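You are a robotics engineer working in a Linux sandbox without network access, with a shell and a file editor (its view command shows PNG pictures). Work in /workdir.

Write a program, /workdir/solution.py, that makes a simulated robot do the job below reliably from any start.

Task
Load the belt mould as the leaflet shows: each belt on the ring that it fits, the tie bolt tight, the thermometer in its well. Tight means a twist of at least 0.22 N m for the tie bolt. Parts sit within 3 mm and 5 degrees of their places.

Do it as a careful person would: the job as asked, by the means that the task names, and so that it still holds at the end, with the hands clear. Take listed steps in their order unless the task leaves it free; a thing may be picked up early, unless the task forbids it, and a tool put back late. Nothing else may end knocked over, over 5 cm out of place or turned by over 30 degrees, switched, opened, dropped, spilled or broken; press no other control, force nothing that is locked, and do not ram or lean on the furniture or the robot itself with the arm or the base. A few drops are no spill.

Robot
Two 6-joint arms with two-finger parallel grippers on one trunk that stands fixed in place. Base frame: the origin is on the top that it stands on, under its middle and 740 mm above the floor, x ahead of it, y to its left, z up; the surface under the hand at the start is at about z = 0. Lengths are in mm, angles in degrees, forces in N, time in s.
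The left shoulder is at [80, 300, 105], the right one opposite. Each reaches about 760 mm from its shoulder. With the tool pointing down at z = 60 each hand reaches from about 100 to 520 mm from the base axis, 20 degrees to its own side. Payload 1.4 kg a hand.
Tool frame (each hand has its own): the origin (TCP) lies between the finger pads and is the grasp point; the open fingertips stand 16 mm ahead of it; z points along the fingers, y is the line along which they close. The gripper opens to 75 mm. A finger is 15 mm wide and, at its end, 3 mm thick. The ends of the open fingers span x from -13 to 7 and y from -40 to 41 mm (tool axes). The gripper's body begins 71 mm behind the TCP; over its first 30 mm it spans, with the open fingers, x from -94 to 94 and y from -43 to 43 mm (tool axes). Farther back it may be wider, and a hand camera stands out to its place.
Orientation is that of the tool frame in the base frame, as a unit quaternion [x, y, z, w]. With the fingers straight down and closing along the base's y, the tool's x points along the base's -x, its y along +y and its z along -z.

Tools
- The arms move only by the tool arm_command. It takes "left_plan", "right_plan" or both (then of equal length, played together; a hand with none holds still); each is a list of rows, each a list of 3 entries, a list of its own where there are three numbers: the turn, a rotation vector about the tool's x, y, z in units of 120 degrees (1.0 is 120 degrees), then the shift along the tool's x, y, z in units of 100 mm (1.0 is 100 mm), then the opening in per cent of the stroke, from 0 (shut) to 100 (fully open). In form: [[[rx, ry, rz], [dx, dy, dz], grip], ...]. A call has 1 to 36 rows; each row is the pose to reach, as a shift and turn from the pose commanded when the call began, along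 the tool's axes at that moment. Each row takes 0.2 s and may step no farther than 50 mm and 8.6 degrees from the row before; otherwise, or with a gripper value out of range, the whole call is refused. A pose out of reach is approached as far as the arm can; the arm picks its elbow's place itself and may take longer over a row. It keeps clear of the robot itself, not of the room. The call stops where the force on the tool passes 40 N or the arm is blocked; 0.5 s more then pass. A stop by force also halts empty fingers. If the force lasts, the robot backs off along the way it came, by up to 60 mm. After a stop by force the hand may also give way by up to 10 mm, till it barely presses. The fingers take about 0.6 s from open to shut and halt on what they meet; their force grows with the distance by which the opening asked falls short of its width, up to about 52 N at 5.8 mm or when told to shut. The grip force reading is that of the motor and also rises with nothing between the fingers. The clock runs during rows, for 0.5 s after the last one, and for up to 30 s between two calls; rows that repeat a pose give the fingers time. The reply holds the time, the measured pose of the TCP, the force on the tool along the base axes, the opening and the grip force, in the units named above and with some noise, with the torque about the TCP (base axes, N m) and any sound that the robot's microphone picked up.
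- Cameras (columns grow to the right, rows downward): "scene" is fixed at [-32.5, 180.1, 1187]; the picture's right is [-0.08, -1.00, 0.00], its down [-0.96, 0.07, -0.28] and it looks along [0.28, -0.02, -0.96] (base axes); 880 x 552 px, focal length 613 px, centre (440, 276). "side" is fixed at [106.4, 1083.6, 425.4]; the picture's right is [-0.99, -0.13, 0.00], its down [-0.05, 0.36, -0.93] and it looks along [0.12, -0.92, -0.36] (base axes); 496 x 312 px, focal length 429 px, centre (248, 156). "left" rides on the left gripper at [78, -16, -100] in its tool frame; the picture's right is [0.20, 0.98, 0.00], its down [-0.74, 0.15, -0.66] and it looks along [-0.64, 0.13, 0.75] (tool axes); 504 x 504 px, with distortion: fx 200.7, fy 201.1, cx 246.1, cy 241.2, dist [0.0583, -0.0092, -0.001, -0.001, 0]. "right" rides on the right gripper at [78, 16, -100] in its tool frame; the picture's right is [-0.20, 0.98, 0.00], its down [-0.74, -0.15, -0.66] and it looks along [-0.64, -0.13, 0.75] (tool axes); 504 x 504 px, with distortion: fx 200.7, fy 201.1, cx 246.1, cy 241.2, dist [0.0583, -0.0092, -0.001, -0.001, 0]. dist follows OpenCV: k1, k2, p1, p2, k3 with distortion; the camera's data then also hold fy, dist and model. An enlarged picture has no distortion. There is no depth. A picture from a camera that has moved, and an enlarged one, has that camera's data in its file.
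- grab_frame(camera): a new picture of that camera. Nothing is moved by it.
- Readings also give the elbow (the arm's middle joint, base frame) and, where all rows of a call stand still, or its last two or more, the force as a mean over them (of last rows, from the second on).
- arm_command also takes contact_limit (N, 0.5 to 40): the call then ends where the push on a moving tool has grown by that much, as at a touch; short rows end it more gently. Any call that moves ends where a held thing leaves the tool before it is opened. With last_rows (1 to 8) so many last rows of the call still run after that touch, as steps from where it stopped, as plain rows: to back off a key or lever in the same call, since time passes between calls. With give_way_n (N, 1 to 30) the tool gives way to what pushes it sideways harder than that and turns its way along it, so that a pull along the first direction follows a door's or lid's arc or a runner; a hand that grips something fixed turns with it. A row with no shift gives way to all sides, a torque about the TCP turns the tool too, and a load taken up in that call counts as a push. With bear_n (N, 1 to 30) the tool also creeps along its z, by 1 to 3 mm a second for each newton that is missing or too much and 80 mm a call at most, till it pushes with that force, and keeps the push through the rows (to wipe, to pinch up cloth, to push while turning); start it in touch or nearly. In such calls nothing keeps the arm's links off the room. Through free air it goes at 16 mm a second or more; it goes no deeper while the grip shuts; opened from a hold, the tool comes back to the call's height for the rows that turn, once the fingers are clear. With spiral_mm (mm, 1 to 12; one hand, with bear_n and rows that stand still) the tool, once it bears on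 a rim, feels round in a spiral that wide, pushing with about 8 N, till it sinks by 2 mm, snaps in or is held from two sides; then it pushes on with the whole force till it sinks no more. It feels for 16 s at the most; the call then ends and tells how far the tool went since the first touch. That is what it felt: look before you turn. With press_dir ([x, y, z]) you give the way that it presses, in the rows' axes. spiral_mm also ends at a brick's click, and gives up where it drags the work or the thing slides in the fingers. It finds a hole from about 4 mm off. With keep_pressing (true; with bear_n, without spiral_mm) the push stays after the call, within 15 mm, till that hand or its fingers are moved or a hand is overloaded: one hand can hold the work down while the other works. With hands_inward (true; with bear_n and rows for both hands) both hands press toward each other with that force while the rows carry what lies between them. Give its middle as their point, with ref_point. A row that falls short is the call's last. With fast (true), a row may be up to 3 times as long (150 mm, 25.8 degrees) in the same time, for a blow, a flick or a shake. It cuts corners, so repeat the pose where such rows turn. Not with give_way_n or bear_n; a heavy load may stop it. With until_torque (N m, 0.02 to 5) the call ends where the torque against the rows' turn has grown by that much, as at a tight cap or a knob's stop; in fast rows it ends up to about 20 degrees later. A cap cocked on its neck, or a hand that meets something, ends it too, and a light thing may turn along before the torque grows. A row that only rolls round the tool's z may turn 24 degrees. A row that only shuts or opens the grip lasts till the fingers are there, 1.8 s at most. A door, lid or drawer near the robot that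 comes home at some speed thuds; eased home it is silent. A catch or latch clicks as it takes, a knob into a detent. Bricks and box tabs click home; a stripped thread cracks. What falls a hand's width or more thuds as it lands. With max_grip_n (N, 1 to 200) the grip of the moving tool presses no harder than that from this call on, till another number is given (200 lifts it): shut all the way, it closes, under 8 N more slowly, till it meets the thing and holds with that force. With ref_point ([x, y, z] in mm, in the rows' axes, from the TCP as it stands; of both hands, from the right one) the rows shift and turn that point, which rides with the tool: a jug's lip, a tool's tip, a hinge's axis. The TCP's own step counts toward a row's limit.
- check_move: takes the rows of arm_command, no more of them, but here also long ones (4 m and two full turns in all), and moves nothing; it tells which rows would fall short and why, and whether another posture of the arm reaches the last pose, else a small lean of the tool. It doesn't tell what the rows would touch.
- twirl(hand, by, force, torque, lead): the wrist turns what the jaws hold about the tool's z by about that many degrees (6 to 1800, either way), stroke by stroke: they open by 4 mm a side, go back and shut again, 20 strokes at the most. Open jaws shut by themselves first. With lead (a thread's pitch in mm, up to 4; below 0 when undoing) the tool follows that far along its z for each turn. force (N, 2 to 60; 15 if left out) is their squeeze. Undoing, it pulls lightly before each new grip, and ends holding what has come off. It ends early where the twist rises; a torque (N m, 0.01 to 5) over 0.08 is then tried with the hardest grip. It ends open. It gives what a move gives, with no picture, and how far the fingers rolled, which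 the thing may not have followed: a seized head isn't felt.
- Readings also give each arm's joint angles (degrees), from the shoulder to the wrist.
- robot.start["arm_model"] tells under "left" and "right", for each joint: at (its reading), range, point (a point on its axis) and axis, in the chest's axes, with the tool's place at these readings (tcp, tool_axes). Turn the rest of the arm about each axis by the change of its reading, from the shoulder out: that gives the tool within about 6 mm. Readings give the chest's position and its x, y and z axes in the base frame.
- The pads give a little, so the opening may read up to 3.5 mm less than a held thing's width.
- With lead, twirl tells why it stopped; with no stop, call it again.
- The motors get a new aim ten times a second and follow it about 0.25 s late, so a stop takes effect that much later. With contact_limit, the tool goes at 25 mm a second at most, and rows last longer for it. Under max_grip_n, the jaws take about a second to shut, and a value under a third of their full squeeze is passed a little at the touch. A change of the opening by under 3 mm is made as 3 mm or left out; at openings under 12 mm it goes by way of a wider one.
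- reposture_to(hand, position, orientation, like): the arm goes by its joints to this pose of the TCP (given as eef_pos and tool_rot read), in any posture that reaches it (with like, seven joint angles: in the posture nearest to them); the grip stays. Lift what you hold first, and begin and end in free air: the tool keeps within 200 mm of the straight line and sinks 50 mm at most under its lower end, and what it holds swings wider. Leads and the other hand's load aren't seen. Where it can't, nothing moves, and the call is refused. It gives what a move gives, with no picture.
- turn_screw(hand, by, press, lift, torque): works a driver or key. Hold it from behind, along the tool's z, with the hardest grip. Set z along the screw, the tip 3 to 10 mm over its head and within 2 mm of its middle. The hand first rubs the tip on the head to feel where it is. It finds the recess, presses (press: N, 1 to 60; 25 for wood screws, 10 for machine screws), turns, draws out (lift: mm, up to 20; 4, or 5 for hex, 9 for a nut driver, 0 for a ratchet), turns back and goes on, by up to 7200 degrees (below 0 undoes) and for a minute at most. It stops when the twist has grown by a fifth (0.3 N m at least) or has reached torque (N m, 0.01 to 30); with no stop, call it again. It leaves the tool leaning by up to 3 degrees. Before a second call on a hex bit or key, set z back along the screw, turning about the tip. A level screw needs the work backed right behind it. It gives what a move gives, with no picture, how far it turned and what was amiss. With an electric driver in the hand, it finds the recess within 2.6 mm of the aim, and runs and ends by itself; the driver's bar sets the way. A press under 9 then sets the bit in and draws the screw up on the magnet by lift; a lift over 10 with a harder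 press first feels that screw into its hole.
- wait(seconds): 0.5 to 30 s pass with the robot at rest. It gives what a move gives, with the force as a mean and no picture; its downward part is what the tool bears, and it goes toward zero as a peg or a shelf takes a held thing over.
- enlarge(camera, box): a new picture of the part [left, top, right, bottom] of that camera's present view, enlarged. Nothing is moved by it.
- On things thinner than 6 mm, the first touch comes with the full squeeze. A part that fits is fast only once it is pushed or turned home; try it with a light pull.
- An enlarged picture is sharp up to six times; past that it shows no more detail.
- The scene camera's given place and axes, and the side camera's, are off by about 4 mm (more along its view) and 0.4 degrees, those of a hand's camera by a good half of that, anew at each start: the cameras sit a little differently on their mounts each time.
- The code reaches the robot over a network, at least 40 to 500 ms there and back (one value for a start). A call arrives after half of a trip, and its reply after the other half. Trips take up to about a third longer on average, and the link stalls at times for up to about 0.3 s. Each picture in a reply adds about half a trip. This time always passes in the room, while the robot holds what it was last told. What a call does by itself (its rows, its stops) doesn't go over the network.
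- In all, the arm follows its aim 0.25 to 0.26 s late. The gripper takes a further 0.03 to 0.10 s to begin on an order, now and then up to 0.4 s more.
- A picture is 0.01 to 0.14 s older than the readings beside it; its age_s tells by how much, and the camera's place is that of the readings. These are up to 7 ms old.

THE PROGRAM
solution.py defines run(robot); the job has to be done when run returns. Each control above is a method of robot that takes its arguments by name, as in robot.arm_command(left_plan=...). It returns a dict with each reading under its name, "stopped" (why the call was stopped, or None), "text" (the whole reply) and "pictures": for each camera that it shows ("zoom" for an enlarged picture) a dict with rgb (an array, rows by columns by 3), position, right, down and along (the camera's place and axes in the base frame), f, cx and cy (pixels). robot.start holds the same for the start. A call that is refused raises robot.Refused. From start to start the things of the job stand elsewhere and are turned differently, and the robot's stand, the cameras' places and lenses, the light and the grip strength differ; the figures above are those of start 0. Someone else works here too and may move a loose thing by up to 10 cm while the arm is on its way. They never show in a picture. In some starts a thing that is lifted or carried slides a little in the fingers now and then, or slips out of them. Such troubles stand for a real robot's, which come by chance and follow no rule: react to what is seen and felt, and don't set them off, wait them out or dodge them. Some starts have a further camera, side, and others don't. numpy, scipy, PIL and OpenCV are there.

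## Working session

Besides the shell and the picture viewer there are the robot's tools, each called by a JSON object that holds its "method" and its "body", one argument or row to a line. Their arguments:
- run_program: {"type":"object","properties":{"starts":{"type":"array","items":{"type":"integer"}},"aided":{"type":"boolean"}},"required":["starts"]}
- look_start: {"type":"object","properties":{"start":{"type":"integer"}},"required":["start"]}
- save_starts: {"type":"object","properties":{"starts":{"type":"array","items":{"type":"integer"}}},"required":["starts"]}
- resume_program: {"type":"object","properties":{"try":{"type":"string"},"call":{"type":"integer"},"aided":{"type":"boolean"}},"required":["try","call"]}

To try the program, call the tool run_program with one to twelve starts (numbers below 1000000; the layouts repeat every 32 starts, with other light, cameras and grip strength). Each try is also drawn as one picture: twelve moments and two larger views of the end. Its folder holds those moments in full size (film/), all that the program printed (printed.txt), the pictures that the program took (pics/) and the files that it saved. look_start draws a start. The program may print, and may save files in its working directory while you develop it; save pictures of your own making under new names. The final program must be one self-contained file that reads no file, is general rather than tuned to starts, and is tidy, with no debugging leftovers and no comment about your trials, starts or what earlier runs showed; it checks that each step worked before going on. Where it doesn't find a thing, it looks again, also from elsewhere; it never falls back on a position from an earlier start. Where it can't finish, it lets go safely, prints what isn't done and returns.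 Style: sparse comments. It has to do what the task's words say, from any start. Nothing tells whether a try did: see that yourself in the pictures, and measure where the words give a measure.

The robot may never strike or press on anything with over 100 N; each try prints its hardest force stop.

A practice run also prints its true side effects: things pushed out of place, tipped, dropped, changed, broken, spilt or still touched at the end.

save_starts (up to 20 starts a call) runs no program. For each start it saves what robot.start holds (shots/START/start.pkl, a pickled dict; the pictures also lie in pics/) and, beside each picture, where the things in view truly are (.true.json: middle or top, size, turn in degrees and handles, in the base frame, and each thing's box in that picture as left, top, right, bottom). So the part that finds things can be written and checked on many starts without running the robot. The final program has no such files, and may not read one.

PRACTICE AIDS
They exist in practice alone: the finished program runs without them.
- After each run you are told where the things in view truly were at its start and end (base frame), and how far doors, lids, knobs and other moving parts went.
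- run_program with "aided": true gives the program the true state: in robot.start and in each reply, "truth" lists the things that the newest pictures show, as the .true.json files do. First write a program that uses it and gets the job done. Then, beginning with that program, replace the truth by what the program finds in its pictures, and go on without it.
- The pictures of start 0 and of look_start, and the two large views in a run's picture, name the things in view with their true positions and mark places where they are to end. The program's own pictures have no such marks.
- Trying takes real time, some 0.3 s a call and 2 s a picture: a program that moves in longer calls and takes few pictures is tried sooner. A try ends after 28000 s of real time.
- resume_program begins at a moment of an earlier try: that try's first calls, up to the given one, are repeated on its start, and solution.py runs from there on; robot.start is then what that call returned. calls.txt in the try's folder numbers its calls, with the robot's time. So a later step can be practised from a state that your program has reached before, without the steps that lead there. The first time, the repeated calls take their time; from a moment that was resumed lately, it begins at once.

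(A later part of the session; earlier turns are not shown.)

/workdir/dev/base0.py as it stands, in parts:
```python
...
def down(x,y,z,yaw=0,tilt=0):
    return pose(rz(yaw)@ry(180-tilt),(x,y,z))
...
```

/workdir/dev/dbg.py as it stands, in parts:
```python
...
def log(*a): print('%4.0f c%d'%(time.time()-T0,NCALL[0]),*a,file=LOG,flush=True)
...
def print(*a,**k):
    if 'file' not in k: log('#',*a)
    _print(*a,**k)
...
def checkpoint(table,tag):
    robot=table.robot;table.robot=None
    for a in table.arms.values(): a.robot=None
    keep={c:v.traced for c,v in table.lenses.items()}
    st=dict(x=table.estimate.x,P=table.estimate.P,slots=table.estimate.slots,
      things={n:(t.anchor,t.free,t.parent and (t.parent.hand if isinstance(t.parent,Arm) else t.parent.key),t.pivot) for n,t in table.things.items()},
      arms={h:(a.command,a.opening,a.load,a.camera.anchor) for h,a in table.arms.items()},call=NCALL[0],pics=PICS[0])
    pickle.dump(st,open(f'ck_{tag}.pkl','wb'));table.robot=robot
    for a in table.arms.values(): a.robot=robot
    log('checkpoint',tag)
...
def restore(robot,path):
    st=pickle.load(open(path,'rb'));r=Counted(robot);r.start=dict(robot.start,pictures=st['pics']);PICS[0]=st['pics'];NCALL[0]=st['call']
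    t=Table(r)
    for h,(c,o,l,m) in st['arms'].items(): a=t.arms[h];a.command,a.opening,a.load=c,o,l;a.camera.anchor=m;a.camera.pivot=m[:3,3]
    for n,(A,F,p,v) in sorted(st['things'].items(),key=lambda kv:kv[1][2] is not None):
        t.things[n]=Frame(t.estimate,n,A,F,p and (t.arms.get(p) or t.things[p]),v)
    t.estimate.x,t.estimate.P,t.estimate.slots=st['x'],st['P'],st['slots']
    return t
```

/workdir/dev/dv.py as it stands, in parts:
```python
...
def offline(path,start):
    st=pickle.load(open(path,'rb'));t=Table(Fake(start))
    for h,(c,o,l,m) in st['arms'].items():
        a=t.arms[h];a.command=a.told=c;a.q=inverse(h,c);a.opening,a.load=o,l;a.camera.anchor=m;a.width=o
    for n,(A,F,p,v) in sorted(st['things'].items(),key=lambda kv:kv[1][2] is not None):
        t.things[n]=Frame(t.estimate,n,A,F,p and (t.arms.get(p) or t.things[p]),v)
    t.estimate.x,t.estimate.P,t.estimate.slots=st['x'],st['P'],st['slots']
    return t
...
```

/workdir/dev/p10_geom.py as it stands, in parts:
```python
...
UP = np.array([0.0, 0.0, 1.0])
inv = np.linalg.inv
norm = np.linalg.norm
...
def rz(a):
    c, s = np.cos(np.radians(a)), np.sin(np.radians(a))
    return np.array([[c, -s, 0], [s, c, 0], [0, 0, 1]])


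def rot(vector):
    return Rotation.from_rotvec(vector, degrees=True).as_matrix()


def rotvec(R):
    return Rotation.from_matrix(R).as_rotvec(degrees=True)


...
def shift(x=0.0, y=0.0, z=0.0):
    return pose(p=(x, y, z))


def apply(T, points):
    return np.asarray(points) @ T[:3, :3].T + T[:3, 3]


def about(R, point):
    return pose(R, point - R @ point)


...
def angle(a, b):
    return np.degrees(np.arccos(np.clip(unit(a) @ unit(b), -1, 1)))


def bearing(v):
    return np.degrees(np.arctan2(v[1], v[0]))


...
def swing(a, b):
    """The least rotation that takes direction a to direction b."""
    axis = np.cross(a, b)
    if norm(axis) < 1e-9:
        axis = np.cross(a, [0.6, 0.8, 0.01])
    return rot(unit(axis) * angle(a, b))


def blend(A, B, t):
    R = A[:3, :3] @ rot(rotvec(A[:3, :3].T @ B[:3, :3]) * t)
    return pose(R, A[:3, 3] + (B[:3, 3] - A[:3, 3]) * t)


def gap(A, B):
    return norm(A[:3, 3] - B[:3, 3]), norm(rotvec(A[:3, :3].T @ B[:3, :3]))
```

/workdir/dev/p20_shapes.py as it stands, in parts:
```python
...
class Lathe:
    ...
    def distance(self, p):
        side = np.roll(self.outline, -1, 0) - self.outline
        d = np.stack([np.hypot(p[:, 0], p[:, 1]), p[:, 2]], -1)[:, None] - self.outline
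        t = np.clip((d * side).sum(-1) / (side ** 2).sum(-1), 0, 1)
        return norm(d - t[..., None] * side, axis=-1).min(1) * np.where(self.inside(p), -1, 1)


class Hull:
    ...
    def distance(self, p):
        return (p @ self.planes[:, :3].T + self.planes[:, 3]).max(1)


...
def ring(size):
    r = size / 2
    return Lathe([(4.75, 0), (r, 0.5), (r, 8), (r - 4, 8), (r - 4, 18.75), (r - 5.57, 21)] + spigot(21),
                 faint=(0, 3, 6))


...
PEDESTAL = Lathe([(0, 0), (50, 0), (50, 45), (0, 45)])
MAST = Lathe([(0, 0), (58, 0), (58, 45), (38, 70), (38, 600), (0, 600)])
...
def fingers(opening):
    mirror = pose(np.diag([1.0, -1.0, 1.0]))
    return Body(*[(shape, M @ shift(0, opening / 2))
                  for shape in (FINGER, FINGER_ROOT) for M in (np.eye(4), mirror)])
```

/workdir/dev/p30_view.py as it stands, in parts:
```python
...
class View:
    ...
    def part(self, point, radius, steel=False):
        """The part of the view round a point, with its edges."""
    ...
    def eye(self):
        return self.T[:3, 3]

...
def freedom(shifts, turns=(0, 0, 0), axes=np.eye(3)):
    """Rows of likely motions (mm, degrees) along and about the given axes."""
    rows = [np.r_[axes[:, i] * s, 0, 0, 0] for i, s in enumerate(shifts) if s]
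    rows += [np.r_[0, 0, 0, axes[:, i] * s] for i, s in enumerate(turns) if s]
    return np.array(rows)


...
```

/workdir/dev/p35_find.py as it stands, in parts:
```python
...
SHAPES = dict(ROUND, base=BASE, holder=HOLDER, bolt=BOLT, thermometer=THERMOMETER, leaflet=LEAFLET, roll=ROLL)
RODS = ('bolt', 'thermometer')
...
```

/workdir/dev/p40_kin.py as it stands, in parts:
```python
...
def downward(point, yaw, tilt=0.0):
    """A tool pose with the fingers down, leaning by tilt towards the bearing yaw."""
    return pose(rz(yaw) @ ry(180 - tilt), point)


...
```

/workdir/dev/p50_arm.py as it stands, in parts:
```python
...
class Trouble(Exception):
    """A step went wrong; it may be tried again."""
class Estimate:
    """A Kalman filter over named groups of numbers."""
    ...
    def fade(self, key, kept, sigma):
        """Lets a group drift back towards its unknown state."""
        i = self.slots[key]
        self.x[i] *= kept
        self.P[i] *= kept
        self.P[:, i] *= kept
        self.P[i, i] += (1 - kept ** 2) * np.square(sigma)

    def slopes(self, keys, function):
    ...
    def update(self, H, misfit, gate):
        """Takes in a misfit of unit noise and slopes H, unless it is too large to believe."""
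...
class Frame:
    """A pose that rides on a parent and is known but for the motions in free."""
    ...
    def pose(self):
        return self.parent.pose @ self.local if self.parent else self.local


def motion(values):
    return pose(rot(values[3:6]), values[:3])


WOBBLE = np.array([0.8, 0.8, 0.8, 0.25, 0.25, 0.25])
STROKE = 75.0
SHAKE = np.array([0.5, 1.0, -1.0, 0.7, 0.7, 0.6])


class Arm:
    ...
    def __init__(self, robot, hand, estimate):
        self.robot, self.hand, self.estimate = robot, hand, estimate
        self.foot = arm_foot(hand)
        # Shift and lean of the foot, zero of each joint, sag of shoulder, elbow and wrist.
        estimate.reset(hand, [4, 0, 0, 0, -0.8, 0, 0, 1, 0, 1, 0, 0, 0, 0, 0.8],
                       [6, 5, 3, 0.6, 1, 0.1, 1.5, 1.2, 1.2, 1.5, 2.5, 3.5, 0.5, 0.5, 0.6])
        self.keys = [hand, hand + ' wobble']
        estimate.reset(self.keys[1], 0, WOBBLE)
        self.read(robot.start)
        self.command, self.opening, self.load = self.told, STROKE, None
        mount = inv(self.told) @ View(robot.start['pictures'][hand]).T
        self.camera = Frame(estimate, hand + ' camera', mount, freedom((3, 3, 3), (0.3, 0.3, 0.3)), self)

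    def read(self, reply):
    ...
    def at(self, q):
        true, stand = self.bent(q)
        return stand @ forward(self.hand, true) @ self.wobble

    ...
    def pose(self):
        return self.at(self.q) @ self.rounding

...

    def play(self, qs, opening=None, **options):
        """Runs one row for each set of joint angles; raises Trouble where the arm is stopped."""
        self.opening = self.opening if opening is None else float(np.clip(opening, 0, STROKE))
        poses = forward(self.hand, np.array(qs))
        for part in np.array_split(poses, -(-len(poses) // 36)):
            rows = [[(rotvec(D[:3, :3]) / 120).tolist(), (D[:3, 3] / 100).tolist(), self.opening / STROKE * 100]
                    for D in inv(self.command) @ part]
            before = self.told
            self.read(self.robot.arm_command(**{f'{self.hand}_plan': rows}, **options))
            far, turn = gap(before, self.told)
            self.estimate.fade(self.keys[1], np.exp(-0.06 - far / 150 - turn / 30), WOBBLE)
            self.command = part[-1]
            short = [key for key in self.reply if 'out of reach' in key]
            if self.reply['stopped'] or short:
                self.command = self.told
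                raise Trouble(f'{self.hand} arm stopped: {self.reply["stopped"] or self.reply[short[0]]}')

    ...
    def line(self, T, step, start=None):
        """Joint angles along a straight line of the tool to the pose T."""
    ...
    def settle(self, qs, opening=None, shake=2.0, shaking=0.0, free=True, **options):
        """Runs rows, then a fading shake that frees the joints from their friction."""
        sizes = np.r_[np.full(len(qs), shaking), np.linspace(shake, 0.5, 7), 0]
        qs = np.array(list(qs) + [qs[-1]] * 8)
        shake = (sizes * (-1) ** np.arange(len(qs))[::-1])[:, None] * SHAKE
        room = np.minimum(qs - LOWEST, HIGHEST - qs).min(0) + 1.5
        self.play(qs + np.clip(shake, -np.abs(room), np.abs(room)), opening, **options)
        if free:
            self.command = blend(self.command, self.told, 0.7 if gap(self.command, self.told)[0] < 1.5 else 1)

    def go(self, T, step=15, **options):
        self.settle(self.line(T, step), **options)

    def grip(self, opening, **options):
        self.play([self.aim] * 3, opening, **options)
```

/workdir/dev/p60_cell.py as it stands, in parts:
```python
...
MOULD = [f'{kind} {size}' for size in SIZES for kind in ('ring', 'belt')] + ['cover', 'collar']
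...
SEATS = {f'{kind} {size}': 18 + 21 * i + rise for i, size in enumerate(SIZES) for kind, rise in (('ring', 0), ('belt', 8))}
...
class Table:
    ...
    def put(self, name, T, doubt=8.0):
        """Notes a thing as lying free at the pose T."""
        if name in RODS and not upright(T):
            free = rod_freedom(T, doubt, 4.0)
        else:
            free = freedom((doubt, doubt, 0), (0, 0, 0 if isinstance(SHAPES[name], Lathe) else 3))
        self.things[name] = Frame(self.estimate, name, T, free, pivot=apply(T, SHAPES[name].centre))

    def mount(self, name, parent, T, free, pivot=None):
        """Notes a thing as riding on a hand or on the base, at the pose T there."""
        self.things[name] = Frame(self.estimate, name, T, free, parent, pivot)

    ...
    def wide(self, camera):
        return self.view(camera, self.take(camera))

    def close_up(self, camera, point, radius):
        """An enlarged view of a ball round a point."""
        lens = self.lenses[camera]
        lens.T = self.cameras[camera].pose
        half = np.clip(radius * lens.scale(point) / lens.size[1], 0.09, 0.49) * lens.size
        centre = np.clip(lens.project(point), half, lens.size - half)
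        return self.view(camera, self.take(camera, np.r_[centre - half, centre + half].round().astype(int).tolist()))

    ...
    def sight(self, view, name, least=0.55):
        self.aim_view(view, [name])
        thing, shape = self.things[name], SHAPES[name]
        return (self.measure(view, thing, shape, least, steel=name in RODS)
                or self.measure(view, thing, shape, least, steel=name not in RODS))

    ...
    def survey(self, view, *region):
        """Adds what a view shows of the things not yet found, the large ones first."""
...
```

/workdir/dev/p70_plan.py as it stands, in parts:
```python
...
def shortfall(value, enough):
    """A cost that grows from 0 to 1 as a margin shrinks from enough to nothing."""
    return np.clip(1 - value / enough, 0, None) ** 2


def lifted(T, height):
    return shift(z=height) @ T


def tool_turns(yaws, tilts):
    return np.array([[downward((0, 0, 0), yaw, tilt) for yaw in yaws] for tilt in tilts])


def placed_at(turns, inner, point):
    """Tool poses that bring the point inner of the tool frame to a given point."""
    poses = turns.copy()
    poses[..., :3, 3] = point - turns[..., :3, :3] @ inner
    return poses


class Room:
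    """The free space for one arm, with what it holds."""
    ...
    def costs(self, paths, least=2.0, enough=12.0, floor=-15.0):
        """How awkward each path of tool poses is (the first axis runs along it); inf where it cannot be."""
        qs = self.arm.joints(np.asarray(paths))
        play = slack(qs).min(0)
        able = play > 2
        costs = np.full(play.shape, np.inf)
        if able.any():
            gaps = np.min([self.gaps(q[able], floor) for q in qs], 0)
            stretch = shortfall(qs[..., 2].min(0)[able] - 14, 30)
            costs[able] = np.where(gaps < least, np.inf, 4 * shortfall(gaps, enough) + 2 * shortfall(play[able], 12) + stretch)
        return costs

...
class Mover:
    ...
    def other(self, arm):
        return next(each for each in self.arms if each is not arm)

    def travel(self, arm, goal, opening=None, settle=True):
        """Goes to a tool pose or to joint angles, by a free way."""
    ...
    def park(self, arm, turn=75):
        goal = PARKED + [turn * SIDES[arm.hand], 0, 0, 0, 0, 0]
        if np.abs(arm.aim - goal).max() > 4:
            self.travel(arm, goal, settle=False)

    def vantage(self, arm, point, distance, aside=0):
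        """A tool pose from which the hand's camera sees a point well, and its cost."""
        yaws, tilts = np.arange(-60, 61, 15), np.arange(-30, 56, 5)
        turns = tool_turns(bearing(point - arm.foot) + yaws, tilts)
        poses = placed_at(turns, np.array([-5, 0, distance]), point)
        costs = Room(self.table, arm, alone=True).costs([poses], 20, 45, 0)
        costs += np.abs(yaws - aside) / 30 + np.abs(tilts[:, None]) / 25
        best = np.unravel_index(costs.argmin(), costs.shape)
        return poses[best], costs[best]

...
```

View /workdir/m.png

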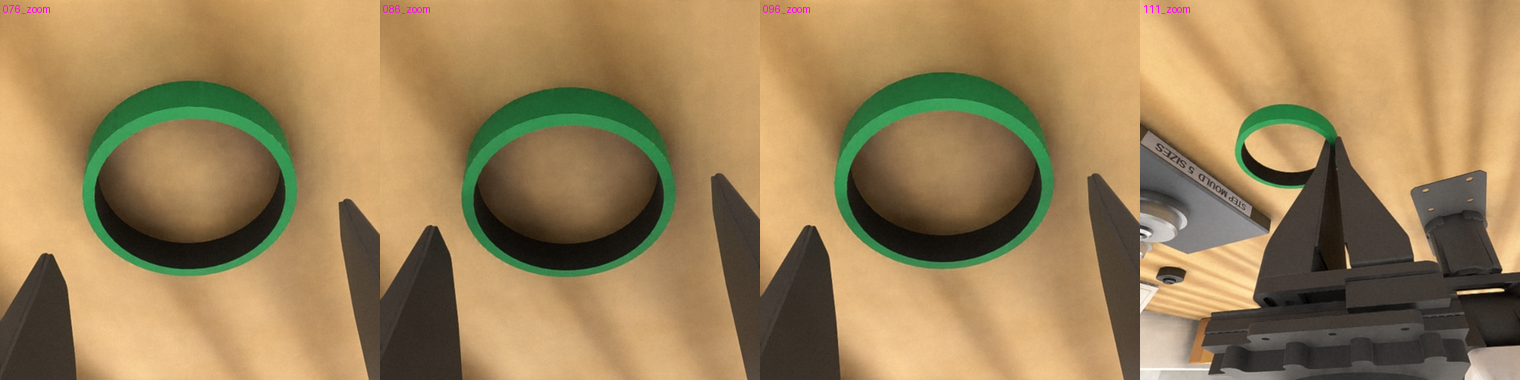

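```bash
cd /workdir
python - <<'E'
p='dev/p50_arm.py';s=open(p).read()
s=s.replace('''def motion(values):
    return pose(rot(values[3:6]), values[:3])
''','''def motion(values):
    return pose(rot(values[3:6]), values[:3])


def difference(A, B):
    D = inv(A) @ B
    return np.r_[D[:3, 3], rotvec(D[:3, :3])]
''')
s=s.replace("        self.command, self.opening, self.load = self.told, STROKE, None\n","        self.opening, self.load = STROKE, None\n        self.lose_track()\n")
s=s.replace('''    def play(self, qs''','''    def lose_track(self):
        """Rows count from the pose last commanded, which is not read; it is learnt from where the arm settles."""
        self.sent = self.told
        self.offset = Frame(Estimate(), 'offset', np.eye(4), freedom((8, 8, 8), (1.5, 1.5, 1.5)), pivot=self.told[:3, 3])

    def keep_track(self):
        def misfit():
            return difference(self.told, self.command) / [0.7, 0.7, 0.7, 0.3, 0.3, 0.3]

        estimate = self.offset.estimate
        estimate.fade('offset', 0.9995, 1.0)
        if not estimate.update(estimate.slopes(['offset'], misfit), misfit, 7.0):
            self.lose_track()

    @property
    def command(self):
        return self.offset.pose @ self.sent

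    def play(self, qs''')
s=s.replace("            self.command = part[-1]\n","            self.sent = inv(self.offset.pose) @ part[-1]\n").replace("                self.command = self.told\n","                self.lose_track()\n")
s=s.replace("            self.command = blend(self.command, self.told, 0.7 if gap(self.command, self.told)[0] < 1.5 else 1)\n","            self.keep_track()\n")
s=s.replace("estimate.fade('offset', 0.9995, 1.0)","estimate.P += 4e-4 * np.eye(6)")
open(p,'w').write(s)

p='dev/p70_plan.py';s=open(p).read()
s=s.replace('''            stretch = shortfall(qs[..., 2].min(0)[able] - 14, 30)
            costs[able] = np.where(gaps < least, np.inf, 4 * shortfall(gaps, enough) + 2 * shortfall(play[able], 12) + stretch)
''','''            strain = shortfall(qs[..., 2].min(0) - 14, 35) + 2 * shortfall(play, 12) + norm(qs[0, ..., 4:] / [90, 150], axis=-1)
            costs[able] = np.where(gaps < least, np.inf, 4 * shortfall(gaps, enough) + strain[able])
''')
s=s.replace('''def tool_turns(yaws, tilts):
    return np.array([[downward((0, 0, 0), yaw, tilt) for yaw in yaws] for tilt in tilts])


def placed_at(turns, inner, point):
    """Tool poses that bring the point inner of the tool frame to a given point."""
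    poses = turns.copy()
    poses[..., :3, 3] = point - turns[..., :3, :3] @ inner
    return poses


''','')
s=s.replace('''        turns = tool_turns(bearing(point - arm.foot) + yaws, tilts)
        poses = placed_at(turns, np.array([-5, 0, distance]), point)
''','''        ahead = bearing(point - arm.foot)
        poses = np.array([[downward(point, ahead + yaw, tilt) for yaw in yaws] for tilt in tilts]) @ shift(5, 0, -distance)
''').replace("np.abs(yaws - aside) / 30","np.abs(yaws - aside) / 25")
open(p,'w').write(s)
E
cat > dev/p75_handle.py <<'E'


# ---------------------------------------------------------------- taking and leaving things

PAD = np.array([-1.5, 0.0, 8.0])
FINGERTIPS = np.array([(5, 0, 14.5), (-6.5, 0, 12.1)])
SPINS = np.array([pose(rz(a)) for a in range(0, 360, 10)])


class Hold:
    """A way to hold a thing: its pose T in the tool frame, and the width between the pads."""

    def __init__(self, T, width, force, cost=0.0, play=12.0):
        self.T, self.width, self.force, self.cost = T, width, force, cost
        self.opening = min(width + play, STROKE)


def part_holds(name):
    """Rings by their body, belts by their wall, the others by their sides."""
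    radius, kind = SHAPES[name].radius, name.split()[0]
    width, force, tips = {'ring': (2 * radius - 8, 30, 9.8), 'belt': (3.3, 12, 5.5)}.get(kind, (2 * radius, 30, 2.5))
    holds = []
    for tilt in range(-35, 51, 5):
        tool = downward((0, 0, 0), 0, tilt) @ shift(*-PAD)
        tool = lifted(tool, tips - apply(tool, FINGERTIPS)[:, 2].min())
        for aside in (radius - 1.65, 1.65 - radius) if kind == 'belt' else (0,):
            holds.append(Hold(inv(shift(y=aside) @ tool), width, force, abs(tilt - 8) / 40))
    return holds


def levelled(T, shape):
    """A pose turned upright about the shape's middle."""
    return about(swing(T[:3, 2], UP), apply(T, shape.centre)) @ T


class Handler(Mover):
    """Picks things up and sets them down."""

    def holder(self, name):
        return next((arm for arm in self.arms if arm.load == name), None)

    def stances(self, arm, name, T, holds, rises, but=()):
        """For each hold of a thing at the pose T: the best spin about its axis, and the cost."""
        poses = T @ SPINS @ inv([hold.T for hold in holds])[:, None]
        room = Room(self.table, arm, max(hold.opening for hold in holds), [name, *but], alone=True)
        costs = room.costs([lifted(poses, rise) for rise in rises])
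        return SPINS[costs.argmin(1)], costs.min(1)

    def plan(self, name, start, goal, holds, rises=(0, 35), but=()):
        """The cheapest way for one hand to take a thing from one pose to another: (cost, arm, hold, spin)."""
        plans = []
        for arm in self.arms:
            spins, taking = self.stances(arm, name, start, holds, (0, 20, 50))
            if np.isfinite(taking).any():
                costs = taking + self.stances(arm, name, goal, holds, rises, but)[1] + [hold.cost for hold in holds]
                plans += zip(costs, [arm] * len(holds), holds, spins)
        return min(plans, key=lambda plan: plan[0], default=(np.inf, None, None, None))

    def inspect(self, arm, names, point, radius):
        """Takes a close look with the hand's camera; gives the names of the things that fit."""
        view = self.table.close_up(arm.hand, point, radius)
        return [name for name in names if self.table.sight(view, name)]

    def check_place(self, arm, name, margin):
        """Makes sure that a thing lies where it is thought to; seeks it nearby if not."""
        table = self.table
        was = table.middle(name)
        view = table.close_up(arm.hand, was, SHAPES[name].bound + margin)
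        if table.sight(view, name):
            return
        table.put(name, table[name], 6.0)
        if not table.sight(view, name, 0.6):
            del table.things[name]
            table.survey(table.wide(arm.hand), was[:2] - 170, was[:2] + 170)
            raise Trouble(f'{name} was not where it had been seen')

    def pick(self, arm, name, hold, spin):
        table = self.table
        turn = (table[name] if name in RODS else levelled(table[name], SHAPES[name])) @ spin

        def grasp(height=0.0):
            middle = table.middle(name) - apply(turn, SHAPES[name].centre)
            return shift(*middle) @ lifted(table[name] @ inv(table[name]) @ turn, height) @ inv(hold.T)

        self.park(self.other(arm))
        self.travel(arm, grasp(50), hold.opening)
        self.check_place(arm, name, 35)
        arm.go(grasp(20), shake=1.6)
        self.check_place(arm, name, 18)
        arm.go(grasp(), 6, shake=1.3, shaking=0.8, free=False)
        self.close_on(arm, name, hold)
        arm.play(arm.line(lifted(arm.at(arm.aim), 45), 10))

    def close_on(self, arm, name, hold):
        table = self.table
        missed = difference(hold.T, inv(arm.pose) @ table[name])[:3]
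        arm.grip(0, max_grip_n=hold.force)
        if not max(hold.width - 4.5, 1.0) < arm.width < hold.width + 2.5:
            arm.grip(hold.opening)
            raise Trouble(f'the grip on {name} failed')
        held = inv(arm.pose) @ table[name]
        held[1, 3] = hold.T[1, 3]
        arm.load, arm.hold = name, hold
        self.doubt_hold(arm, held)

    def doubt_hold(self, arm, held=None, scale=1.0):
        """Allows for the load having slid in the fingers."""
        held = self.table.things[arm.load].local if held is None else held
        free = freedom((1.5 * scale, 0.5, 1.5 * scale), (1.5, 2.5 * scale, 1.5))
        self.table.mount(arm.load, arm, held, free, PAD)

    def sight_load(self, arm, view):
        for scale, least in ((1, 0.55), (4, 0.6)):
            self.doubt_hold(arm, scale=scale)
            if self.table.sight(view, arm.load, least):
                return
        raise Trouble(f'{arm.load} is not seen in the hand')

    def bearer(self, arm, T, rises, but=()):
        """The turn of the tool in which it best brings its load to the pose T, whatever the spin."""
        held = copy(arm.hold)
        held.T = self.table.things[arm.load].local
        spins, costs = self.stances(arm, arm.load, T, [held], rises, but)
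        if np.isinf(costs[0]):
            raise Trouble(f'{arm.hand} arm cannot bring {arm.load} to its place')
        return (T @ spins[0] @ inv(held.T))[:3, :3]

    def carrying(self, arm, turn, T):
        """The tool pose near a given turn that puts the load's origin and axis on those of T."""
        held = self.table.things[arm.load].local
        R = swing(turn @ held[:3, 2], T[:3, 2]) @ turn
        return pose(R, T[:3, 3] - R @ held[:3, 3])

    def release(self, arm, play=None):
        arm.grip(arm.hold.opening if play is None else arm.hold.width + play)
        name, arm.load = arm.load, None
        self.table.put(name, self.table[name], 3.0)

    def set_down(self, arm, T):
        name, turn = arm.load, self.bearer(arm, T, (0, 35))
        self.travel(arm, self.carrying(arm, turn, lifted(T, 25)))
        self.sight_load(arm, self.table.close_up(arm.hand, self.table.middle(name), SHAPES[name].bound + 20))
        arm.go(self.carrying(arm, turn, lifted(T, -0.5)), 5, shake=1.3, shaking=0.8, free=False)
        self.release(arm)
        self.table.put(name, T, 3.0)
        arm.go(lifted(arm.at(arm.aim), 45), 10)
        self.check_place(arm, name, 30)

    def free_spots(self, name, room):
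        """Places on the table with that much room round them, those that suit both arms first."""
        table = self.table
        spots = apply(table['base'], np.mgrid[-330:331:30, -150:181:30, 0:1].reshape(3, -1).T)
        solids = table.solids([name]) + [(MAST, np.eye(4))] + [(PEDESTAL, shift(*arm.foot)) for arm in self.arms]
        gaps = np.min([shape.distance(apply(inv(T), spots + 6 * UP)) for shape, T in solids], 0)
        awkward = sum((norm(spots - arm.foot, axis=1) - 330) ** 2 for arm in self.arms) ** 0.5
        order = np.argsort(awkward + 200 * shortfall(gaps - room, 40))
        return spots[order][gaps[order] > room]

    def fetch(self, name, goal, holds, rests, rises=(0, 35), but=()):
        """Gets a thing into a hand that can bring it to the goal, by way of a rest on the table if need be."""
        table = self.table
        for _ in range(3):
            start = table[name] if name in RODS else levelled(table[name], SHAPES[name])
            cost, arm, hold, spin = self.plan(name, start, goal, holds, rises, but)
            rest = None
            if cost > 5:
                for spot in self.free_spots(name, SHAPES[name].bound + 15)[:12:4]:
                    for T in [shift(*spot) @ each for each in rests]:
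                        first = self.plan(name, start, T, holds)
                        if first[0] + 2 < cost:
                            total = first[0] + self.plan(name, T, goal, holds, rises, but)[0] + 1
                            if total < cost:
                                cost, (arm, hold, spin), rest = total, first[1:], T
            if np.isinf(cost):
                raise Trouble(f'no hand can take {name}')
            self.pick(arm, name, hold, spin)
            if rest is None:
                return arm
            self.set_down(arm, rest)
        raise Trouble(f'{name} does not come within reach')
E
cat > dev/p80_job.py <<'E'


# ---------------------------------------------------------------- stacking the mould

class Stacker(Handler):
    """Puts rings, belts, cover and collar on the base."""

    def seat(self, name):
        """Where a part belongs: on the axis of the part that it slips over."""
        below = ['base'] + [other for other in MOULD[:MOULD.index(name)] if not other.startswith('belt')]
        return shift(*self.table[below[-1]][:2, 3], SEATS[name])

    def see_mould(self, arm, name):
        """Looks at the top of the mould, where the named part belongs; gives the view."""
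        below = (['base'] + MOULD[:MOULD.index(name)])[-3:]
        for radius in (65, 150)[len(below) == 1:]:
            view = self.table.close_up(arm.hand, self.seat(name)[:3, 3] + 10 * UP, radius)
            if sum(bool(self.table.sight(view, other)) for other in below):
                return view
        raise Trouble('the mould is not where it had been seen')

    def stack(self, name):
        table, belt = self.table, name.startswith('belt')
        touch = 13 if belt else 5
        arm = self.holder(name) or self.fetch(name, self.seat(name), part_holds(name), [np.eye(4)],
                                              (7 * belt, touch + 27), ['base', 'ring' + name[4:]])
        turn = self.bearer(arm, self.seat(name), (7 * belt, touch + 25), ['base', 'ring' + name[4:]])

        def over(height):
            return self.carrying(arm, turn, lifted(self.seat(name), height))

        self.travel(arm, over(touch + 22))
        for step in range(5):
            self.sight_load(arm, self.see_mould(arm, name))
            if step and norm((table[name] - self.seat(name))[:2, 3]) < 0.5 + 0.2 * step:
                break
            arm.go(over(touch + 4), 8, shake=1.6)
        # A belt is let go when the finger inside it is about to meet its ring.
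        lowest = 13.8 + SEATS[name] - apply(over(0), FINGERTIPS)[:, 2].min() if belt else -0.5
        arm.go(over(lowest), 3, shake=1.2, shaking=0.8, free=False)
        self.release(arm, 4.0 if belt else None)
        arm.go(lifted(arm.at(arm.aim), 28), 6, shake=1.6)
        self.check_seat(arm, name)

    def check_seat(self, arm, name):
        table = self.table
        base = table.things['base']
        table.mount(name, base, inv(base.pose) @ self.seat(name), freedom((1.5, 1.5, 3), (4, 4, 0)))
        seen = table.sight(self.see_mould(arm, name), name)
        off, lean = (table[name] - self.seat(name))[:3, 3], angle(table[name][:3, 2], UP)
        print(name, arm.hand, 'off', off.round(1), round(lean, 1))
        if not seen or norm(off) > 2.2 or lean > 3.5:
            table.put(name, table[name], 3.0)
            raise Trouble(f'{name} does not sit in its place')
        table.mount(name, base, inv(base.pose) @ shift(*off[:2]) @ self.seat(name), freedom((0.4, 0.4, 0.2)))
E
python - <<'E'
p='/workdir/dev/p75_handle.py';s=open(p).read()
s=s.replace("lifted(table[name] @ inv(table[name]) @ turn, height)","lifted(turn, height)").replace("        missed = difference(hold.T, inv(arm.pose) @ table[name])[:3]\n","")
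open(p,'w').write(s)
p='/workdir/dev/dbg.py';s=open(p).read()
s=s.replace("arms={h:(a.command,a.opening,a.load,a.camera.anchor) for","holds={h:getattr(a,'hold',None) and vars(a.hold) for h,a in table.arms.items()},arms={h:(a.command,a.opening,a.load,a.camera.anchor) for")
s=s.replace("a.command,a.opening,a.load=c,o,l;","a.sent,a.opening,a.load=c,o,l;a.offset.estimate.P*=0.02;")
s=s.replace("    t.estimate.x,t.estimate.P,t.estimate.slots=st['x']","    for h,v in st.get('holds',{}).items():\n        if v: t.arms[h].hold=Hold(np.eye(4),0,0);vars(t.arms[h].hold).update(v)\n    t.estimate.x,t.estimate.P,t.estimate.slots=st['x']")
s+='''_pick=Handler.pick
def pick(self,arm,name,hold,spin):
    log('pick',name,arm.hand,'axis',hold.T[:3,2].round(2),'at',hold.T[:3,3]);_pick(self,arm,name,hold,spin)
Handler.pick=pick
'''
open(p,'w').write(s)
p='/workdir/dev/dv.py';s=open(p).read()
s=s.replace("a.command=a.told=c","a.sent=a.told=c");open(p,'w').write(s)
E
cat > dev/e7.py <<'E'

def run(robot):
    table=restore(robot,'/workdir/runs/013_start0/ck_ring60.pkl');st=Stacker(table)
    for name in MOULD[1:]:
        try: st.stack(name)
        except Trouble as e: print(e);break
        checkpoint(table,name.replace(' ',''))
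E
cat > /tmp/a.py <<'E'
exec(open('/workdir/dev/dv.py').read())
t=offline('runs/011_start0/ck_cal.pkl',0);st=Stacker(t)
for n in MOULD:
    b=n.startswith('belt')
    t0=time.time();p=st.plan(n,t[n],st.seat(n),part_holds(n),(7*b,40),['base','ring'+n[4:]]);print(n,round(p[0],1),p[1].hand,p[2].T[:3,2],round(time.time()-t0,1))
    t.mount(n,t.things['base'],inv(t['base'])@st.seat(n),freedom((1,1,1)))
print(st.free_spots('collar',50)[:3])
E
python /tmp/a.py; ./mk e7
```

```text
ring 60 0.3 left [-0.17  0.   -0.98] 0.3
belt 60 0.1 left [-0.17  0.   -0.98] 0.8
ring 54 0.1 left [-0.17  0.   -0.98] 0.3
belt 54 0.2 right [-0.26  0.   -0.97] 0.2
ring 48 0.2 left [-0.17  0.   -0.98] 0.2
belt 48 0.3 right [-0.26  0.   -0.97] 0.2
ring 42 0.1 left [-0.17  0.   -0.98] 0.1
belt 42 0.2 left [-0.17  0.   -0.98] 0.5
ring 36 0.4 left [-0.17  0.   -0.98] 0.2
belt 36 0.3 left [-0.26  0.   -0.97] 0.4
cover 0.6 left [-0.26  0.   -0.97] 0.1
collar 2.4 left [-0.42  0.   -0.91] 0.1
[[151.74   5.43   0.  ]
 [151.69 -24.57   0.  ]
 [151.78  35.43   0.  ]]
```

```bash
cd /workdir && ls && wc -l dev/p*.py
```

```text
__pycache__
dev
lg
m.png
m2.png
mk
mont.py
pics
runs
shots
solution.py
start0
summ.py
vv
   92 dev/p10_geom.py
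  191 dev/p20_shapes.py
  300 dev/p30_view.py
  174 dev/p35_find.py
  108 dev/p40_kin.py
  224 dev/p50_arm.py
  180 dev/p60_cell.py
  173 dev/p70_plan.py
  179 dev/p75_handle.py
   55 dev/p80_job.py
 1676 total
```

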